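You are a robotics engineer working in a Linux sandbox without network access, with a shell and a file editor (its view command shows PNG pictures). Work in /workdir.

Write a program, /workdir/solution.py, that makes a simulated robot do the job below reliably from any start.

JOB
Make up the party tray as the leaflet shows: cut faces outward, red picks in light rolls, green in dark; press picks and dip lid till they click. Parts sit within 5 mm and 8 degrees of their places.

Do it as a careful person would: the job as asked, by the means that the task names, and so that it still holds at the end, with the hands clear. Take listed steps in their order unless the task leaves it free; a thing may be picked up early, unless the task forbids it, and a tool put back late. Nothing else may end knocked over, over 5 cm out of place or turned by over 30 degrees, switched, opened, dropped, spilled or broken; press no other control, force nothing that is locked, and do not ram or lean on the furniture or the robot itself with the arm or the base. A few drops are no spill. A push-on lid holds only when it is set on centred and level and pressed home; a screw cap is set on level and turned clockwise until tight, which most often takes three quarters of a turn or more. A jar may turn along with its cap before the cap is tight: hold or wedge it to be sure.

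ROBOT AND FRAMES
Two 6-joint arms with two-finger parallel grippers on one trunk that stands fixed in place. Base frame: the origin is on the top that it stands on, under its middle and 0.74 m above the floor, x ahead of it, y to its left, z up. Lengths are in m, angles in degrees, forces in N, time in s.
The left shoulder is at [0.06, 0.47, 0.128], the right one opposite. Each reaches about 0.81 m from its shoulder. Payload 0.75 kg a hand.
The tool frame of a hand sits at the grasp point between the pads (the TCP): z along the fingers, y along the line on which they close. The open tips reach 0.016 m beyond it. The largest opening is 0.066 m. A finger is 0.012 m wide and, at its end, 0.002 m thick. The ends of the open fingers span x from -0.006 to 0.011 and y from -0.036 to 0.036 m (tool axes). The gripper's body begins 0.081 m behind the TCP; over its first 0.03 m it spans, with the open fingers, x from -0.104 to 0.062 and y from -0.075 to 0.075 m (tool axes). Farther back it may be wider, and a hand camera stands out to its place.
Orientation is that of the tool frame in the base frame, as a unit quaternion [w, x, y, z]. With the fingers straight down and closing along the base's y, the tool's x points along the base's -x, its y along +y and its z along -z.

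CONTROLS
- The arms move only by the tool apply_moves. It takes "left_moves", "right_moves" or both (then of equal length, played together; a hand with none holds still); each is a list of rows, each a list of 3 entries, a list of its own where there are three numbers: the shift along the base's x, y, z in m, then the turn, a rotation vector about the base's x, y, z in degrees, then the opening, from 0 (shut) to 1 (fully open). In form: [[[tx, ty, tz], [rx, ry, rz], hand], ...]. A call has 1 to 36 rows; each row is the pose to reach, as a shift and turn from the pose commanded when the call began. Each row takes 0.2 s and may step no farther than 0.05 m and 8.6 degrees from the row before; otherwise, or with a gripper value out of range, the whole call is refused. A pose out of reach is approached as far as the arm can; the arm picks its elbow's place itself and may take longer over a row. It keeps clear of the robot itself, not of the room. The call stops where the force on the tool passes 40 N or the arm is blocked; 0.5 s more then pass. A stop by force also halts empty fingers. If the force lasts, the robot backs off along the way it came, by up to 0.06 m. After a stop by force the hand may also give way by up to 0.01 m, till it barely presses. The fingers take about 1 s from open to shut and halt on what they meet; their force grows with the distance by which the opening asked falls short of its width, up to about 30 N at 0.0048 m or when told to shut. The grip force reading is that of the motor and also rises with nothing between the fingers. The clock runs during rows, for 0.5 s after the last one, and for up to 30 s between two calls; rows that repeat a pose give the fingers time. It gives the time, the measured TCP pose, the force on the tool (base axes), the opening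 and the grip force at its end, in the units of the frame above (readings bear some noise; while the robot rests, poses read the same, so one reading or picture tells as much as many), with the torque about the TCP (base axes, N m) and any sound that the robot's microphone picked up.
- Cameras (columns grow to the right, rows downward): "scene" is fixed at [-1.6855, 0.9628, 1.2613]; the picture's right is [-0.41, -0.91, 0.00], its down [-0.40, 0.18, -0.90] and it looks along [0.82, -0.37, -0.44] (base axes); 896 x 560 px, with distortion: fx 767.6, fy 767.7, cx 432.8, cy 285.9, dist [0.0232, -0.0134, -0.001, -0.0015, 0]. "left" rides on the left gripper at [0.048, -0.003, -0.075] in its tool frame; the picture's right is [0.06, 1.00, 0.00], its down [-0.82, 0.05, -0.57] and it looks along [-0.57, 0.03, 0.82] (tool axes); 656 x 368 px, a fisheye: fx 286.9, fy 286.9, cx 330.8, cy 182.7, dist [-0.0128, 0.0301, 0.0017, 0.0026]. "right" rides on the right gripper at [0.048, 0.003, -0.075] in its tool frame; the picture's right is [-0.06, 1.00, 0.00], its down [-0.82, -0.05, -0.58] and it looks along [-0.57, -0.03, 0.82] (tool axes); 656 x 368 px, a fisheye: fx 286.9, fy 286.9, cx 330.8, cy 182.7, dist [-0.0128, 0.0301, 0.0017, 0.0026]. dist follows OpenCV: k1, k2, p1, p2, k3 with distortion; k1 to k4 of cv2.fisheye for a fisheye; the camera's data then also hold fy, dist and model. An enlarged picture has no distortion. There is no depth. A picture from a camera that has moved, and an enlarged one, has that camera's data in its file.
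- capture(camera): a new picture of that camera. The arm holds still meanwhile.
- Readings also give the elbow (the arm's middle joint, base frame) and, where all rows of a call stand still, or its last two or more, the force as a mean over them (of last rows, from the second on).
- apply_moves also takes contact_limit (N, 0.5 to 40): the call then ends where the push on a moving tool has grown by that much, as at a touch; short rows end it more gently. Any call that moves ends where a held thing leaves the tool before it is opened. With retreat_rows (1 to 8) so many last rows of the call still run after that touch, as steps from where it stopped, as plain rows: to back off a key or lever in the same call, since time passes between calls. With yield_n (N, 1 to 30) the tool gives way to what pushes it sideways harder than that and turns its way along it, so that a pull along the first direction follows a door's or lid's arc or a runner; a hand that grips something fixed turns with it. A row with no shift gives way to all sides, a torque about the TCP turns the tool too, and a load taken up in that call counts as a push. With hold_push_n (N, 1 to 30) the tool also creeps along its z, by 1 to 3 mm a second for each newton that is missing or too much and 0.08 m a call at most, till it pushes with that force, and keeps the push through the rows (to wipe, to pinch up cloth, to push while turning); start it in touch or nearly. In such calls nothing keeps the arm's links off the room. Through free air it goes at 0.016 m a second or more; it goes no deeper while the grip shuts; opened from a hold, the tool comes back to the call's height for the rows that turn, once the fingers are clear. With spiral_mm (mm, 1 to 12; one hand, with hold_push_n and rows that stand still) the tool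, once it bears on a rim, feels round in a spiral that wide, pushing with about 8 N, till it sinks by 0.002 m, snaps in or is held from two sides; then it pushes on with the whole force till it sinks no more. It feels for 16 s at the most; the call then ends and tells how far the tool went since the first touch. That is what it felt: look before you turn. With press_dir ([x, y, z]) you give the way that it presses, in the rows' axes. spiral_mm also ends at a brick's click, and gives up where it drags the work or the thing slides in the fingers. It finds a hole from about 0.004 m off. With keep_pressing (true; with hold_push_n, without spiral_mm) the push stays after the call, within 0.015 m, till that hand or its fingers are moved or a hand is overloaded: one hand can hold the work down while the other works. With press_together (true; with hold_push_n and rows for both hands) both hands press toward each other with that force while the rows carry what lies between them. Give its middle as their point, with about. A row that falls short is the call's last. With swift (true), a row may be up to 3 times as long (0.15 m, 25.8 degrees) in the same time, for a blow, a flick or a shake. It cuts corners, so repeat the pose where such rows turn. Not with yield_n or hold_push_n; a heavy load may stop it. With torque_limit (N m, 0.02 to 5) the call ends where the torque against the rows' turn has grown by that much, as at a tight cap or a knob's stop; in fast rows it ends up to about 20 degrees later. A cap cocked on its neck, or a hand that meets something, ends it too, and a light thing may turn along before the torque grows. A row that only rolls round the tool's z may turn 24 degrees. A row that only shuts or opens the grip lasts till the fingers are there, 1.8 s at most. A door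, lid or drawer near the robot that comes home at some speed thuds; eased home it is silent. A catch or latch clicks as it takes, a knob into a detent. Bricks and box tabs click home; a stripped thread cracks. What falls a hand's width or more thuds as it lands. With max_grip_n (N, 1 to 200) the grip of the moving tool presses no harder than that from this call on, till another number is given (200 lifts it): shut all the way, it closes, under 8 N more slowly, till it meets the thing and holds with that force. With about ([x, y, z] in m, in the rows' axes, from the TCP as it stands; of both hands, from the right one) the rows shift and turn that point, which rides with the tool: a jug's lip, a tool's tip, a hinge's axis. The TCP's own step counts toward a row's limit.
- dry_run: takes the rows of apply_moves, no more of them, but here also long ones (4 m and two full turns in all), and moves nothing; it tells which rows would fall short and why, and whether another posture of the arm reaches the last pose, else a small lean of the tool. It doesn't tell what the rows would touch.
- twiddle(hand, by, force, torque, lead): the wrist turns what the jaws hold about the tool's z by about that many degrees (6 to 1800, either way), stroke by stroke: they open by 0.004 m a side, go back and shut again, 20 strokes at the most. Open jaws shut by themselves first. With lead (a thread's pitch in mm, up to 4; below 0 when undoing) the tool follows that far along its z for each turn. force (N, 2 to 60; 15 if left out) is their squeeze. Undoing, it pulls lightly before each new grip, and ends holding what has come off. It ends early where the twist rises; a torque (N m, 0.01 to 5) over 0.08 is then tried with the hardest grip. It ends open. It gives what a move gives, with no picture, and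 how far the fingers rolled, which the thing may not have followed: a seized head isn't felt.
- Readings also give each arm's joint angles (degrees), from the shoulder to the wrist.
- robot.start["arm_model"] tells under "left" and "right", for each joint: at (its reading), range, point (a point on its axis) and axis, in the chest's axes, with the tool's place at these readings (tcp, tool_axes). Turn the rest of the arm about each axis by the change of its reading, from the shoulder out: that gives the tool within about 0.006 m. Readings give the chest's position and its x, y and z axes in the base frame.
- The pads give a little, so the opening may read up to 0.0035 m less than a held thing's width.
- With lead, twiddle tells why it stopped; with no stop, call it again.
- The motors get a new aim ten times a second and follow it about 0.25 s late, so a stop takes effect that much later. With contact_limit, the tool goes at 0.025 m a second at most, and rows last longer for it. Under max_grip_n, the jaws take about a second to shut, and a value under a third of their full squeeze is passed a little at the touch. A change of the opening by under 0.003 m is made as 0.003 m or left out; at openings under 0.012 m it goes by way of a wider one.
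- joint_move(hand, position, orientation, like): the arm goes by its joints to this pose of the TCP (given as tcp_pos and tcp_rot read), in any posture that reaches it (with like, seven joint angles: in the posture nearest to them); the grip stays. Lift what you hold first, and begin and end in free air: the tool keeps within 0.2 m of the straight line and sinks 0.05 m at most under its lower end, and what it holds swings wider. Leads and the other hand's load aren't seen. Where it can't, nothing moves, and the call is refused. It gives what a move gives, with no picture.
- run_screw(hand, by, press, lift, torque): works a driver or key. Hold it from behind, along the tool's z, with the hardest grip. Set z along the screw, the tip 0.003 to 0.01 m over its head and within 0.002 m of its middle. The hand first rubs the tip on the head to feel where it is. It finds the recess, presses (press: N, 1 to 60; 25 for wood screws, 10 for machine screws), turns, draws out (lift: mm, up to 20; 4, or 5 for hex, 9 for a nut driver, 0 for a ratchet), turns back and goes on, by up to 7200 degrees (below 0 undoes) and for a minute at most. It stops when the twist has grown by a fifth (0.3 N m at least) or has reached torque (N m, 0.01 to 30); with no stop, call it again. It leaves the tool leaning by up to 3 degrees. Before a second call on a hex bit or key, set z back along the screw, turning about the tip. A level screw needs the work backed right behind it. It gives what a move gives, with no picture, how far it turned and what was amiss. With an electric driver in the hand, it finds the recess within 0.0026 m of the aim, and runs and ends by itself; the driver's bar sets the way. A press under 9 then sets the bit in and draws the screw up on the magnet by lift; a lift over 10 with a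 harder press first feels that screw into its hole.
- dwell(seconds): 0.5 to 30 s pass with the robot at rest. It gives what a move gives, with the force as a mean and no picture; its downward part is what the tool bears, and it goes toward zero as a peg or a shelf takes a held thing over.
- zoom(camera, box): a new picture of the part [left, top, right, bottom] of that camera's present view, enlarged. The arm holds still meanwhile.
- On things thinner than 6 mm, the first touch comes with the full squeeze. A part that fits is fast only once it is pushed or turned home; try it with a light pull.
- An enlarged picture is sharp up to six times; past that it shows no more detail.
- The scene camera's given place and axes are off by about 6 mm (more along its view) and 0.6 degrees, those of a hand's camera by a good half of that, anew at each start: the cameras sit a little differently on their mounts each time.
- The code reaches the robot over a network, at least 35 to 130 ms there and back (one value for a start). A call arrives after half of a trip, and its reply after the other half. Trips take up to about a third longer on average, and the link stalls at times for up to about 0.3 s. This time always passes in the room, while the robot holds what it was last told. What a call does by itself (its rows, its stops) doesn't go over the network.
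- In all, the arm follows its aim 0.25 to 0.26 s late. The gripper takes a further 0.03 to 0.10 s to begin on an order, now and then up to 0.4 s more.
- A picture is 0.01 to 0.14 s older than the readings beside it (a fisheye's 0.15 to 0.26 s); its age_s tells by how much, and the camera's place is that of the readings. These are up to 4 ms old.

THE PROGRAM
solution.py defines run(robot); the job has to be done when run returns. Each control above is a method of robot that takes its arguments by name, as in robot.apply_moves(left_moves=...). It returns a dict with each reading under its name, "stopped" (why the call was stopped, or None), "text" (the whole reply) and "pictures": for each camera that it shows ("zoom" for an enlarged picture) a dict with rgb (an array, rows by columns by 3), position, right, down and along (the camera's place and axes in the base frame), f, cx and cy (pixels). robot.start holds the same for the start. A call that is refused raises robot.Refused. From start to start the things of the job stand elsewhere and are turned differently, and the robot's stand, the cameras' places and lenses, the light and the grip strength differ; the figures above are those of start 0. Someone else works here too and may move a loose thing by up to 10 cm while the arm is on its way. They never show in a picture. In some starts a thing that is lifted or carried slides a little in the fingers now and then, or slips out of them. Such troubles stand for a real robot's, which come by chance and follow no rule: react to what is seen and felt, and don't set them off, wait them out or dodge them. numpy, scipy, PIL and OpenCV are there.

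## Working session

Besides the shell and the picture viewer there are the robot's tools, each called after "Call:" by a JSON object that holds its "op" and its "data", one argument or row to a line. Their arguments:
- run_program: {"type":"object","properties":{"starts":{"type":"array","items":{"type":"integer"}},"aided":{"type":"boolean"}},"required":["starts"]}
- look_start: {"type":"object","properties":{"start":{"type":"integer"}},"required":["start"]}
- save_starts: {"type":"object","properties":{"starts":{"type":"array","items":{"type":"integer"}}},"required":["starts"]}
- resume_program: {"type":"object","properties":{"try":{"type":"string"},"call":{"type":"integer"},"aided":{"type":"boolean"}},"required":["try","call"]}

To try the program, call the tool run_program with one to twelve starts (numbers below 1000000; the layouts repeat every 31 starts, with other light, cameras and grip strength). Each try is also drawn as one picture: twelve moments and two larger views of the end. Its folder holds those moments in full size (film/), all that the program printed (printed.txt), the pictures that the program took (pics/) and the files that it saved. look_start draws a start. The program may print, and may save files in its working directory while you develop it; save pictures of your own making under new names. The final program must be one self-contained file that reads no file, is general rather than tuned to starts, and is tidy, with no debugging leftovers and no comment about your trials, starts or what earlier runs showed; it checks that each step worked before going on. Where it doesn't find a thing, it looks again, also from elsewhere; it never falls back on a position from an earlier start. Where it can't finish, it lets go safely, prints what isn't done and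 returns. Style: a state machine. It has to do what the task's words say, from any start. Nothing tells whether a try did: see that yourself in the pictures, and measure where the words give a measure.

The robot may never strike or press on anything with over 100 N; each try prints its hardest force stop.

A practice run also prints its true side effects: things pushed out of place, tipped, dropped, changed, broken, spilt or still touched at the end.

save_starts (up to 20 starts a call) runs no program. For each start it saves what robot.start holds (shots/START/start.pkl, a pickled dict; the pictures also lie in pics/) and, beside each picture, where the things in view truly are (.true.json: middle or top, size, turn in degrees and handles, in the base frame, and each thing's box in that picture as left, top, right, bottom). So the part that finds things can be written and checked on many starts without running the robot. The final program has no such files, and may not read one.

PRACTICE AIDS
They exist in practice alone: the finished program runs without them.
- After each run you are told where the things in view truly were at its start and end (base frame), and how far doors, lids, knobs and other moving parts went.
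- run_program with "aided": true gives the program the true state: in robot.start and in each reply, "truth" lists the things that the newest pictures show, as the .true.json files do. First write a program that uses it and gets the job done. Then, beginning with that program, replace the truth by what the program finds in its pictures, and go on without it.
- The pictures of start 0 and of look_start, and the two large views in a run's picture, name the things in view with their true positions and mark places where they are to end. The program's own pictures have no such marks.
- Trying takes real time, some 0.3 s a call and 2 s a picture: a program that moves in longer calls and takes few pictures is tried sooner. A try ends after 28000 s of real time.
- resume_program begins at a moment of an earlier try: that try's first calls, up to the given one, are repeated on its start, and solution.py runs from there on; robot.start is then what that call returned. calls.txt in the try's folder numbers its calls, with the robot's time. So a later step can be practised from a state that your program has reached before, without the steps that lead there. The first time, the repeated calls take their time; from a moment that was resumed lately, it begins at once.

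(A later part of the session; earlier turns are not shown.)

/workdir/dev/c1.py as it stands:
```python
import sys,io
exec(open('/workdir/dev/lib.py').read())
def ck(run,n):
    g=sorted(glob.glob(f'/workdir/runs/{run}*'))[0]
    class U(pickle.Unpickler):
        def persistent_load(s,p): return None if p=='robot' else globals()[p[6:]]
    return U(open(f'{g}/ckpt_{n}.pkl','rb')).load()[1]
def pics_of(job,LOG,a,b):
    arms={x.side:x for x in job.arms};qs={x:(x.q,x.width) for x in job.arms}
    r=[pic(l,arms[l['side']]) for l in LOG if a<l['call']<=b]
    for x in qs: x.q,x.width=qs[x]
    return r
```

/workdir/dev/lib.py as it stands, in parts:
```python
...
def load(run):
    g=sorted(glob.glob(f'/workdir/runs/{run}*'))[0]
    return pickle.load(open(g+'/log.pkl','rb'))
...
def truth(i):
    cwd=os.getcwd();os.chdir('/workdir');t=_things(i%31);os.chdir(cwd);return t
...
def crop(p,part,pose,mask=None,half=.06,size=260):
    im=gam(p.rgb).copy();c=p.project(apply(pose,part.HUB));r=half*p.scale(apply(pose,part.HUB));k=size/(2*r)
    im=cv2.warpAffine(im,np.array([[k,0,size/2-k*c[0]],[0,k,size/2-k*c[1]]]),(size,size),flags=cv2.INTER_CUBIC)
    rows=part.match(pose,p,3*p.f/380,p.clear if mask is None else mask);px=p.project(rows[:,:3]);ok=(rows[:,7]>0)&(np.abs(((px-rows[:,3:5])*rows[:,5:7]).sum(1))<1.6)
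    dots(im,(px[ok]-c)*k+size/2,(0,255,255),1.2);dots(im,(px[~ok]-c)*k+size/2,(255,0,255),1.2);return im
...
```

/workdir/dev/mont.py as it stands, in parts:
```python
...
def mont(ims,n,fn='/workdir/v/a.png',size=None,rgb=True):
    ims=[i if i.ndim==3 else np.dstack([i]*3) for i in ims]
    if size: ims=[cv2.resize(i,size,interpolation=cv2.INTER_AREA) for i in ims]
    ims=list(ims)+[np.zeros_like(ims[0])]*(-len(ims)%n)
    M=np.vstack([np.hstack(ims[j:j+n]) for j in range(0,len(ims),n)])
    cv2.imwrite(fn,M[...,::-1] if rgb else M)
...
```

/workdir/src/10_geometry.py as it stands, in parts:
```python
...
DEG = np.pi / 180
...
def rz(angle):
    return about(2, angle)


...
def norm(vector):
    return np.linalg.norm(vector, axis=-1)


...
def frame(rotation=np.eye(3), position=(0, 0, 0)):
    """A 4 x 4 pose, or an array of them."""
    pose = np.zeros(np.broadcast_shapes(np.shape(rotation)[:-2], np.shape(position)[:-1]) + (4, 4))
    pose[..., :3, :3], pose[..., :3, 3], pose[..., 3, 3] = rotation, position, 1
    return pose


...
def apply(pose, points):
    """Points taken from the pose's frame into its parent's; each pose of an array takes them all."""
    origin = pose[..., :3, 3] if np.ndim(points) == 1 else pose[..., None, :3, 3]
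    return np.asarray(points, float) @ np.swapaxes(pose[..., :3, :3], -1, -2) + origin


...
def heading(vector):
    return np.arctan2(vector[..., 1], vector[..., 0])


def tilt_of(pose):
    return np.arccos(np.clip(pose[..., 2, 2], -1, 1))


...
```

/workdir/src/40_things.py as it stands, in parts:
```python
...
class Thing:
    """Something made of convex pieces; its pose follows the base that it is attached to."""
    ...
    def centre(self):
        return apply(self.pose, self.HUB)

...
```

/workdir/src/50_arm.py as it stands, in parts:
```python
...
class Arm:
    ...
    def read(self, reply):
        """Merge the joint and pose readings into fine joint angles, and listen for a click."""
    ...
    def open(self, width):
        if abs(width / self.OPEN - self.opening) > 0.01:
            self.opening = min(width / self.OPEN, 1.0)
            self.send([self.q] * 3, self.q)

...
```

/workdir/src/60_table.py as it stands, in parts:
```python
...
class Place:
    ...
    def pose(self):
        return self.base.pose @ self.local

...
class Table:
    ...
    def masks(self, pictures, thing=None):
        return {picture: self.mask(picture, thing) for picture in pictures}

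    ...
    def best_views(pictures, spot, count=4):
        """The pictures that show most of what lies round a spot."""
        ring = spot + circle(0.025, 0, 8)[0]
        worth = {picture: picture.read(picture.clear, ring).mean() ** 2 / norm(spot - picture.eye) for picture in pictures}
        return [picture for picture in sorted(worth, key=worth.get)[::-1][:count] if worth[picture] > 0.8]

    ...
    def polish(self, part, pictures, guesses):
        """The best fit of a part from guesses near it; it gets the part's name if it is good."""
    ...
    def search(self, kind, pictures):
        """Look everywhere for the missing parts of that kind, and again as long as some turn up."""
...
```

```bash
cd /workdir && awk '/===== #449/,/RECOVER #465/' runs/021_start4/out.txt | cut -c1-150; awk '/===== #69/,/===== #150/' runs/021_start4/out.txt | cut -c1-120; python3 - <<'E'
import pickle
st=pickle.load(open('/workdir/shots/0/start.pkl','rb'))
print(st['arm_model']['left']['range'], st['arm_model']['right']['range'])
E
cat lay.py | head -40
```

```text
===== #449 red pick right at [0.485, -0.348, 0.067] tilt 0 grip 0 lean -30 cost 1.1 place 10
APPROACH #449 t903
   fit red pick 1.00/50 [-1.1, 2.0, 1.7, 0.1, -0.1, 0.0] 
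   fit red pick 1.00/50 [-0.0, -0.0, 0.0, 0.1, -0.1, 0.0] 
   trim 0 [0.2, -0.3, -0.9, 0.1, 0.3, 0.1]
   fit red pick 1.00/101 [0.3, -0.5, 0.6, 0.0, -0.1, -0.0] 
   fit red pick 1.00/101 [0.0, -0.0, 0.0, 0.0, -0.1, -0.0] 
GRASP #455 t928
   trim 3 [1.2, -0.5, 0.8, 0.1, -0.4, 0.1]
   width 0.0115
CARRY #461 t939
   fit platter 0.85/57 [0.9, 0.4, 1.4, -0.3, 0.1, -0.0] FAILED
   fit light roll 0.75/75 [-0.5, -0.2, 0.0, 0.5, -0.3, -0.1] 
   fit red pick 0.97/58 [-1.0, -1.5, 1.8, 2.7, -2.1, 0.2] 
!!!!! SETBACK #465 the red pick cannot be put down as it is held
RECOVER #465 t949
===== #69 dip lid right at [0.396, -0.381, 0.015] tilt 12 grip 0 lean 5 cost 0.7 place 1
APPROACH #69 t173
   fit dip lid 0.85/73 [0.7, 1.7, -3.9, -0.8, 1.8, 0.1] 
   fit dip lid 0.64/55 [-0.4, -0.4, -0.0, 0.2, -0.5, -0.0] 
   trim 1 [-0.2, -0.6, 0.6, -0.2, 0.1, 0.1]
   fit dip lid 0.73/127 [-0.1, 0.4, -2.7, -0.7, 2.2, 0.1] 
   fit dip lid 0.61/109 [0.4, -0.1, -0.0, -0.0, 0.2, 0.0] 
GRASP #78 t191
   trim 0 [-0.8, -0.4, 0.2, 0.0, 0.3, 0.0]
   width 0.0571
CARRY #81 t197
   fit platter 0.94/136 [0.1, 0.0, -0.2, -0.0, 0.0, 0.0] 
   fit dip lid 0.90/73 [-0.9, -0.1, -3.0, 2.7, -7.1, 0.4] 
LINE_UP #86 t210
   trim 0 [-0.1, 0.2, -0.1, 0.0, 0.1, 0.1]
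   fit platter 0.94/113 [-0.8, -0.7, 0.1, -0.1, -0.2, -0.0] FAILED
   fit dip lid 0.95/77 [-0.0, -0.0, 0.0, 0.1, -0.3, -0.0] 
   trim 1 [-0.4, 0.6, -2.5, 0.0, 0.1, 0.1]
   fit platter 0.94/117 [0.1, 0.0, 0.0, 0.0, 0.0, -0.0] FAILED
   fit dip lid 1.00/81 [0.1, 0.1, -0.2, 0.1, -0.2, 0.0] 
SET_DOWN #94 t227
   land 1 [-0.2, 0.7, -8.6, -0.4, 0.4, -0.0] [1.9, 2.6, 7.0] False
CHECK #96 t231
   fit platter 0.96/137 [0.0, 0.2, -0.1, -0.0, -0.0, 0.1] FAILED
   fit dip lid 0.85/70 [-0.2, -0.2, 7.2, 4.1, -7.2, 0.0] 
!!!!! SETBACK #98 the dip lid does not sit in its place
   seated [0.3, 0.6, -1.3, 7.7, -0.0] False False
===== #98 dip lid left at [0.372, 0.012, 0.042] tilt 8 grip 0 lean -5 cost 1.4 place 1
APPROACH #98 t233
   fit dip lid 0.96/77 [0.7, -0.1, -0.2, -4.6, 11.1, 0.6] 
   fit dip lid 0.95/76 [-0.0, -0.0, -0.0, -0.3, 0.0, 0.0] 
!!!!! SETBACK #104 the dip lid keeps moving
===== #104 dip lid left at [0.373, 0.012, 0.041] tilt 4 grip 0 lean 0 cost 1.4 place 1
APPROACH #104 t252
   fit dip lid 0.90/74 [-0.2, 0.0, -0.2, -2.6, 3.9, 0.1] 
   fit dip lid 0.90/74 [-0.0, -0.0, -0.0, -0.2, 0.3, 0.0] 
   trim 2 [-0.1, -1.1, 2.5, -0.2, -0.1, 0.1]
   fit dip lid 0.65/110 [-0.1, -0.0, -0.3, -0.7, 1.0, 0.0] 
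   fit dip lid 0.67/112 [0.0, -0.0, -0.0, -0.2, 0.3, 0.0] 
GRASP #110 t260
   trim 0 [0.8, 0.5, -0.6, -0.2, -0.1, 0.1]
   width 0.0563
CARRY #113 t266
   fit platter 0.89/123 [0.1, 0.4, -1.8, 0.0, -0.1, -0.0] FAILED
   fit dip lid 0.77/60 [-0.2, 0.3, -2.3, -0.3, -0.1, 0.0] FAILED
LINE_UP #118 t278
   trim 2 [-2.3, 1.0, -3.5, 0.0, 0.5, 0.2]
   fit platter 0.92/110 [0.3, 0.0, -0.4, 0.1, -0.0, -0.1] FAILED
   fit dip lid 0.73/56 [0.1, 0.0, 1.0, -1.6, -0.4, -0.0] 
   trim 2 [0.5, -0.6, 2.3, 0.6, 0.3, 0.0]
   fit platter 0.95/111 [0.1, -0.1, 0.1, -0.0, 0.0, 0.0] 
   fit dip lid 0.75/56 [0.0, -0.2, -0.4, -0.9, -0.3, -0.0] 
SET_DOWN #128 t296
   land 2 [-0.6, -0.6, -0.7, 0.1, -0.1, -0.1] [-3.5, 5.8, 4.0] False
CHECK #131 t301
   fit platter 0.96/162 [-0.1, 0.4, 0.0, 0.0, -0.0, 0.1] 
   fit dip lid 1.00/78 [-0.1, 0.8, 1.5, -3.8, 0.4, -0.0] 
   seated [0.0, 0.8, 0.8, 3.7, -0.0] True False
PRESS #133 t303
   fit platter 0.90/206 [0.3, -0.8, 0.2, -0.1, -0.2, -0.1] FAILED
   fit dip lid 0.84/78 [-0.3, 0.2, 1.2, 1.8, 0.1, -0.0] 
   trim 1 [0.7, -0.1, -0.1, 0.0, 0.0, 0.1]
   land 1 [0.9, -0.8, -0.5, 0.1, 0.0, 0.0] [1.0, -1.3, 3.0] False
      >> 145 heard: snap
   press 5 [0.2, -0.4, -1.3, -0.3, 0.1, 0.1] True
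CHECK #147 t334
   fit platter 0.91/180 [0.2, 0.0, -0.1, -0.0, -0.0, -0.0] FAILED
   fit dip lid 1.00/91 [-0.3, 0.1, 0.2, 3.5, 0.0, -0.0] 
   seated [0.2, 1.4, 0.2, 1.7, -0.0] True True
===== #150 light roll left at [0.405, 0.418, 0.04] tilt 1 grip 0 lean 0 cost 0.0 place 2
[[-175.0, 175.0], [-104.0, 70.0], [0.0, 0.0], [2.0, 178.0], [-175.0, 175.0], [-105.0, 126.0], [-175.0, 175.0]] [[-175.0, 175.0], [-104.0, 70.0], [0.0, 0.0], [2.0, 178.0], [-175.0, 175.0], [-105.0, 126.0], [-175.0, 175.0]]
import json,pickle,numpy as np,cv2
def things(i):
    th={}
    for c in ['scene','left','right']:
        for t in json.load(open(f'shots/{i}/pics/000_{c}.true.json'))['things']:
            th[(t['name'],tuple(t['centre']))]=t
    return list(th.values())
if __name__=='__main__':
  ims=[]
  S=290
  for i in range(32):
    im=np.full((240,400,3),200,np.uint8)
    P=lambda p:(int(200-p[1]*S),int(235-p[0]*S))
    if i<31:
      for t in sorted(things(i),key=lambda t:-t['size'][0]):
        c=np.array(t['centre'][:2]);a=np.radians(t['yaw']);R=np.array([[np.cos(a),-np.sin(a)],[np.sin(a),np.cos(a)]])
        col={'party':(30,30,30),'ham h':(60,170,240),'turke':(30,60,120),'honey':(0,255,255),'bead ':(0,0,255),'dip l':(255,100,0),'cutti':(255,255,255),'leafl':(150,200,150)}[t['name'][:5]]
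        if t['name'][:5] in('party','honey','dip l','bead '): cv2.circle(im,P(c),int(t['size'][0]/2*S+.5),col,-1)
        else: cv2.fillPoly(im,[np.array([P(c+R@(np.array(t['size'][:2])/2*s)) for s in([1,1],[1,-1],[-1,-1],[-1,1])])],col)
        if t['tilt']>3: cv2.putText(im,str(t['tilt']),P(c),0,.35,(255,0,255),1)
      for y in(.47,-.47): cv2.circle(im,P((.06,y)),5,(0,0,0),-1); cv2.circle(im,P((.06,y)),int(.59*S),(120,120,120),1)
      cv2.putText(im,str(i),(5,20),0,.7,(0,0,0),2)
    cv2.rectangle(im,(0,0),(399,239),(0,0,0),1)
    ims.append(im)
  cv2.imwrite('v/a.png',np.vstack([np.hstack(ims[j:j+4]) for j in range(0,32,4)]))
```

```bash
cd /workdir && cat > dev/g1.py <<'E'
exec(open('/workdir/dev/c1.py').read())
LOG,_=load('021_start3');job=ck('021_start3',36);T=job.table
pics=pics_of(job,LOG,0,36)
part=min(T.found,key=lambda p:norm(p.centre[:2]-[.359,.435]))
print(part.name,part.centre,tilt_of(part.pose)/DEG,[ (t['centre'],t['yaw'],t['tilt']) for t in truth(3) if 'tur' in t['name']])
t=min([t for t in truth(3) if 'tur' in t['name']],key=lambda t:norm(np.array(t['centre'])-part.centre))
views=T.best_views(pics,part.centre);masks=T.masks(views,part);ims=[crop(p,part,part.pose,masks[p]) for p in views]
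wrong=part.pose
for yaw in (t['yaw'],t['yaw']+90):
    g=frame(rz(yaw*DEG),[*part.centre[:2],.01]);f=T.polish(part,pics,[g]);print(f.share,f.count,tilt_of(f.pose)/DEG,apply(f.pose,part.HUB))
    ims+=[crop(p,part,f.pose,masks[p]) for p in views]
f=T.polish(part,pics,[wrong]);print(f.share,f.count)
mont(ims,4)
E
python3 dev/g1.py
```

```text
dark roll [0.358 0.435 0.038] 94.96468335510939 [([0.369, 0.432, 0.038], -113.0, 0), ([0.517, 0.401, 0.034], 131.0, 11), ([0.534, 0.313, 0.028], -56.0, 0)]
0.8482587064676617 341 0.6947314468543625 [0.358 0.434 0.038]
0.6649214659685864 254 4.962931353132519 [0.361 0.434 0.037]
0.7198795180722891 239
```

View /workdir/v/a.png

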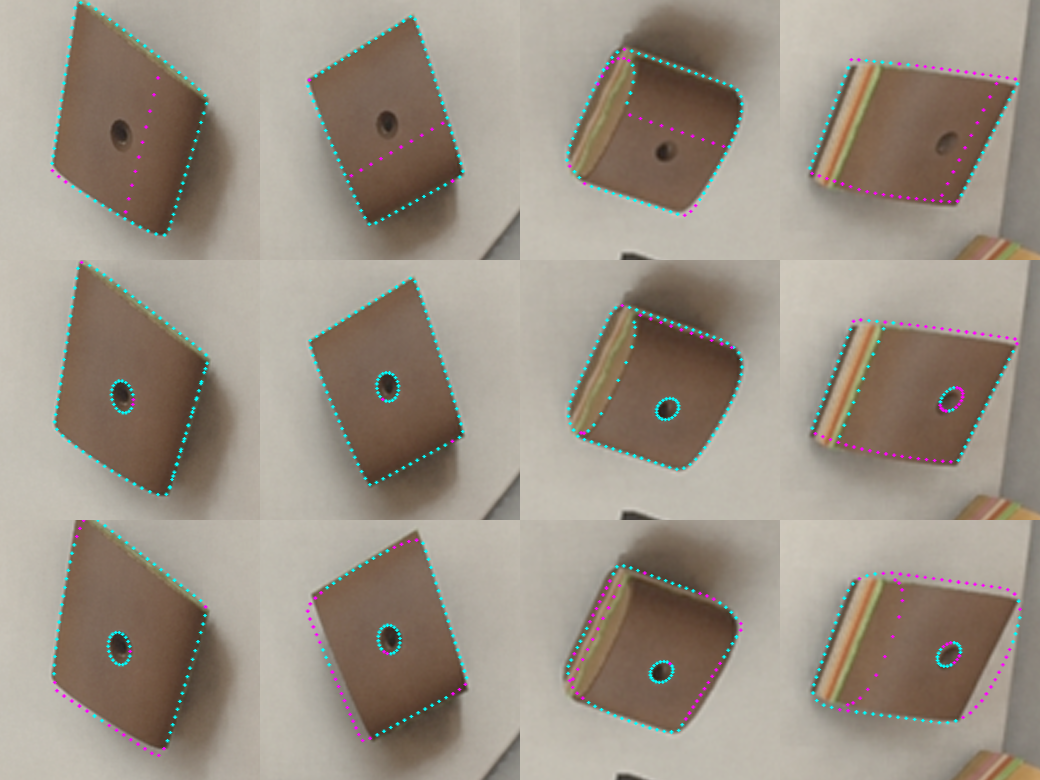

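```bash
cd /workdir && cat > dev/g2.py <<'E'
exec(open('/workdir/dev/c1.py').read())
LOG,_=load('021_start3');job=ck('021_start3',36);T=job.table
pics=pics_of(job,LOG,0,36)
for p in T.parts: p.local=None
_f=Thing.fit
def f(s,g,m,re_,*a,**k):
    r=_f(s,g,m,re_,*a,**k);c=apply(r.pose,s.HUB)
    if norm(c[:2]-[.359,.435])<.03: print(len(m),re_[0],'from',apply(g,s.HUB),round(tilt_of(g)/DEG),round(heading(g[:3,0])/DEG),'->',c,round(tilt_of(r.pose)/DEG),round(heading(r.pose[:3,0])/DEG),round(r.share,2))
    return r
Thing.fit=f
t=time.process_time();T.search(Roll,pics);print(time.process_time()-t)
E
python3 dev/g2.py | head -60
```

```text
3 20 from [0.366 0.444 0.034] 0 0 -> [0.36  0.444 0.043] 21 -8 0.45
3 20 from [0.366 0.444 0.034] 0 30 -> [0.362 0.444 0.039] 32 47 0.22
3 20 from [0.366 0.444 0.034] 0 60 -> [0.366 0.451 0.036] 12 66 0.38
3 20 from [0.366 0.444 0.034] 0 90 -> [0.363 0.446 0.039] 29 70 0.52
3 20 from [0.366 0.444 0.034] 0 120 -> [0.364 0.442 0.038] 40 137 0.37
3 20 from [0.366 0.444 0.034] 0 150 -> [0.368 0.45  0.031] 9 154 0.32
3 20 from [0.366 0.444 0.034] 90 0 -> [0.363 0.445 0.042] 93 90 0.36
3 20 from [0.366 0.444 0.034] 90 30 -> [0.359 0.44  0.039] 103 -150 0.35
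3 20 from [0.366 0.444 0.034] 90 60 -> [0.358 0.434 0.036] 96 -116 0.84
3 20 from [0.366 0.444 0.034] 90 90 -> [0.366 0.451 0.034] 100 -112 0.42
3 20 from [0.366 0.444 0.034] 90 120 -> [0.358 0.443 0.038] 74 176 0.27
3 20 from [0.366 0.444 0.034] 90 150 -> [0.368 0.45  0.029] 100 -69 0.45
3 20 from [0.366 0.444 0.034] 90 180 -> [0.36  0.443 0.039] 91 75 0.41
3 20 from [0.366 0.444 0.034] 90 -150 -> [0.362 0.443 0.036] 94 107 0.27
3 20 from [0.366 0.444 0.034] 90 -120 -> [0.364 0.447 0.036] 71 -115 0.46
3 20 from [0.366 0.444 0.034] 90 -90 -> [0.366 0.451 0.037] 93 70 0.44
3 20 from [0.366 0.444 0.034] 90 -60 -> [0.358 0.442 0.036] 94 -162 0.24
3 20 from [0.366 0.444 0.034] 90 -30 -> [0.369 0.449 0.032] 89 -110 0.33
3 20 from [0.366 0.444 0.034] 90 0 -> [0.363 0.447 0.035] 103 -15 0.32
3 20 from [0.366 0.444 0.034] 90 30 -> [0.362 0.442 0.036] 92 42 0.37
3 20 from [0.366 0.444 0.034] 90 60 -> [0.365 0.442 0.036] 87 68 0.4
3 20 from [0.366 0.444 0.034] 90 90 -> [0.361 0.445 0.04 ] 80 86 0.38
3 20 from [0.366 0.444 0.034] 90 120 -> [0.364 0.444 0.037] 65 144 0.54
3 20 from [0.366 0.444 0.034] 90 150 -> [0.362 0.441 0.038] 69 157 0.51
3 20 from [0.366 0.444 0.034] 90 180 -> [0.364 0.442 0.035] 67 162 0.44
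3 20 from [0.366 0.444 0.034] 90 -150 -> [0.367 0.446 0.035] 89 -128 0.43
3 20 from [0.366 0.444 0.034] 90 -120 -> [0.361 0.442 0.037] 96 -112 0.43
3 20 from [0.366 0.444 0.034] 90 -90 -> [0.364 0.44  0.031] 99 -97 0.46
3 20 from [0.366 0.444 0.034] 90 -60 -> [0.368 0.446 0.034] 100 -43 0.35
3 20 from [0.366 0.444 0.034] 90 -30 -> [0.369 0.444 0.028] 107 -27 0.46
3 20 from [0.366 0.444 0.034] 180 0 -> [0.361 0.444 0.039] 147 -14 0.41
3 20 from [0.366 0.444 0.034] 180 30 -> [0.36  0.438 0.037] 175 55 0.5
3 20 from [0.366 0.444 0.034] 180 60 -> [0.366 0.451 0.037] 174 66 0.5
3 20 from [0.366 0.444 0.034] 180 90 -> [0.366 0.452 0.036] 179 67 0.5
3 20 from [0.366 0.444 0.034] 180 120 -> [0.363 0.443 0.033] 155 129 0.35
3 20 from [0.366 0.444 0.034] 180 150 -> [0.367 0.45  0.033] 170 154 0.46
4 6 from [0.358 0.434 0.036] 96 -116 -> [0.358 0.435 0.037] 94 -121 0.73
4 6 from [0.364 0.444 0.037] 65 144 -> [0.364 0.443 0.036] 61 147 0.46
4 6 from [0.363 0.446 0.039] 29 70 -> [0.363 0.446 0.039] 30 70 0.49
4 6 from [0.36  0.444 0.043] 21 -8 -> [0.361 0.444 0.042] 22 -12 0.41
4 6 from [0.366 0.451 0.036] 12 66 -> [0.366 0.451 0.035] 17 68 0.4
4 6 from [0.358 0.435 0.037] 94 -121 -> [0.358 0.435 0.038] 95 -121 0.72
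4 6 from [0.358 0.435 0.037] 94 -121 -> [0.358 0.435 0.037] 94 -122 0.72
4 6 from [0.358 0.435 0.037] 105 -115 -> [0.358 0.434 0.039] 101 -117 0.71
4 6 from [0.358 0.435 0.037] 94 -121 -> [0.358 0.435 0.038] 95 -120 0.73
4 6 from [0.358 0.435 0.037] 83 72 -> [0.359 0.435 0.037] 92 -133 0.71
12.205009052
```

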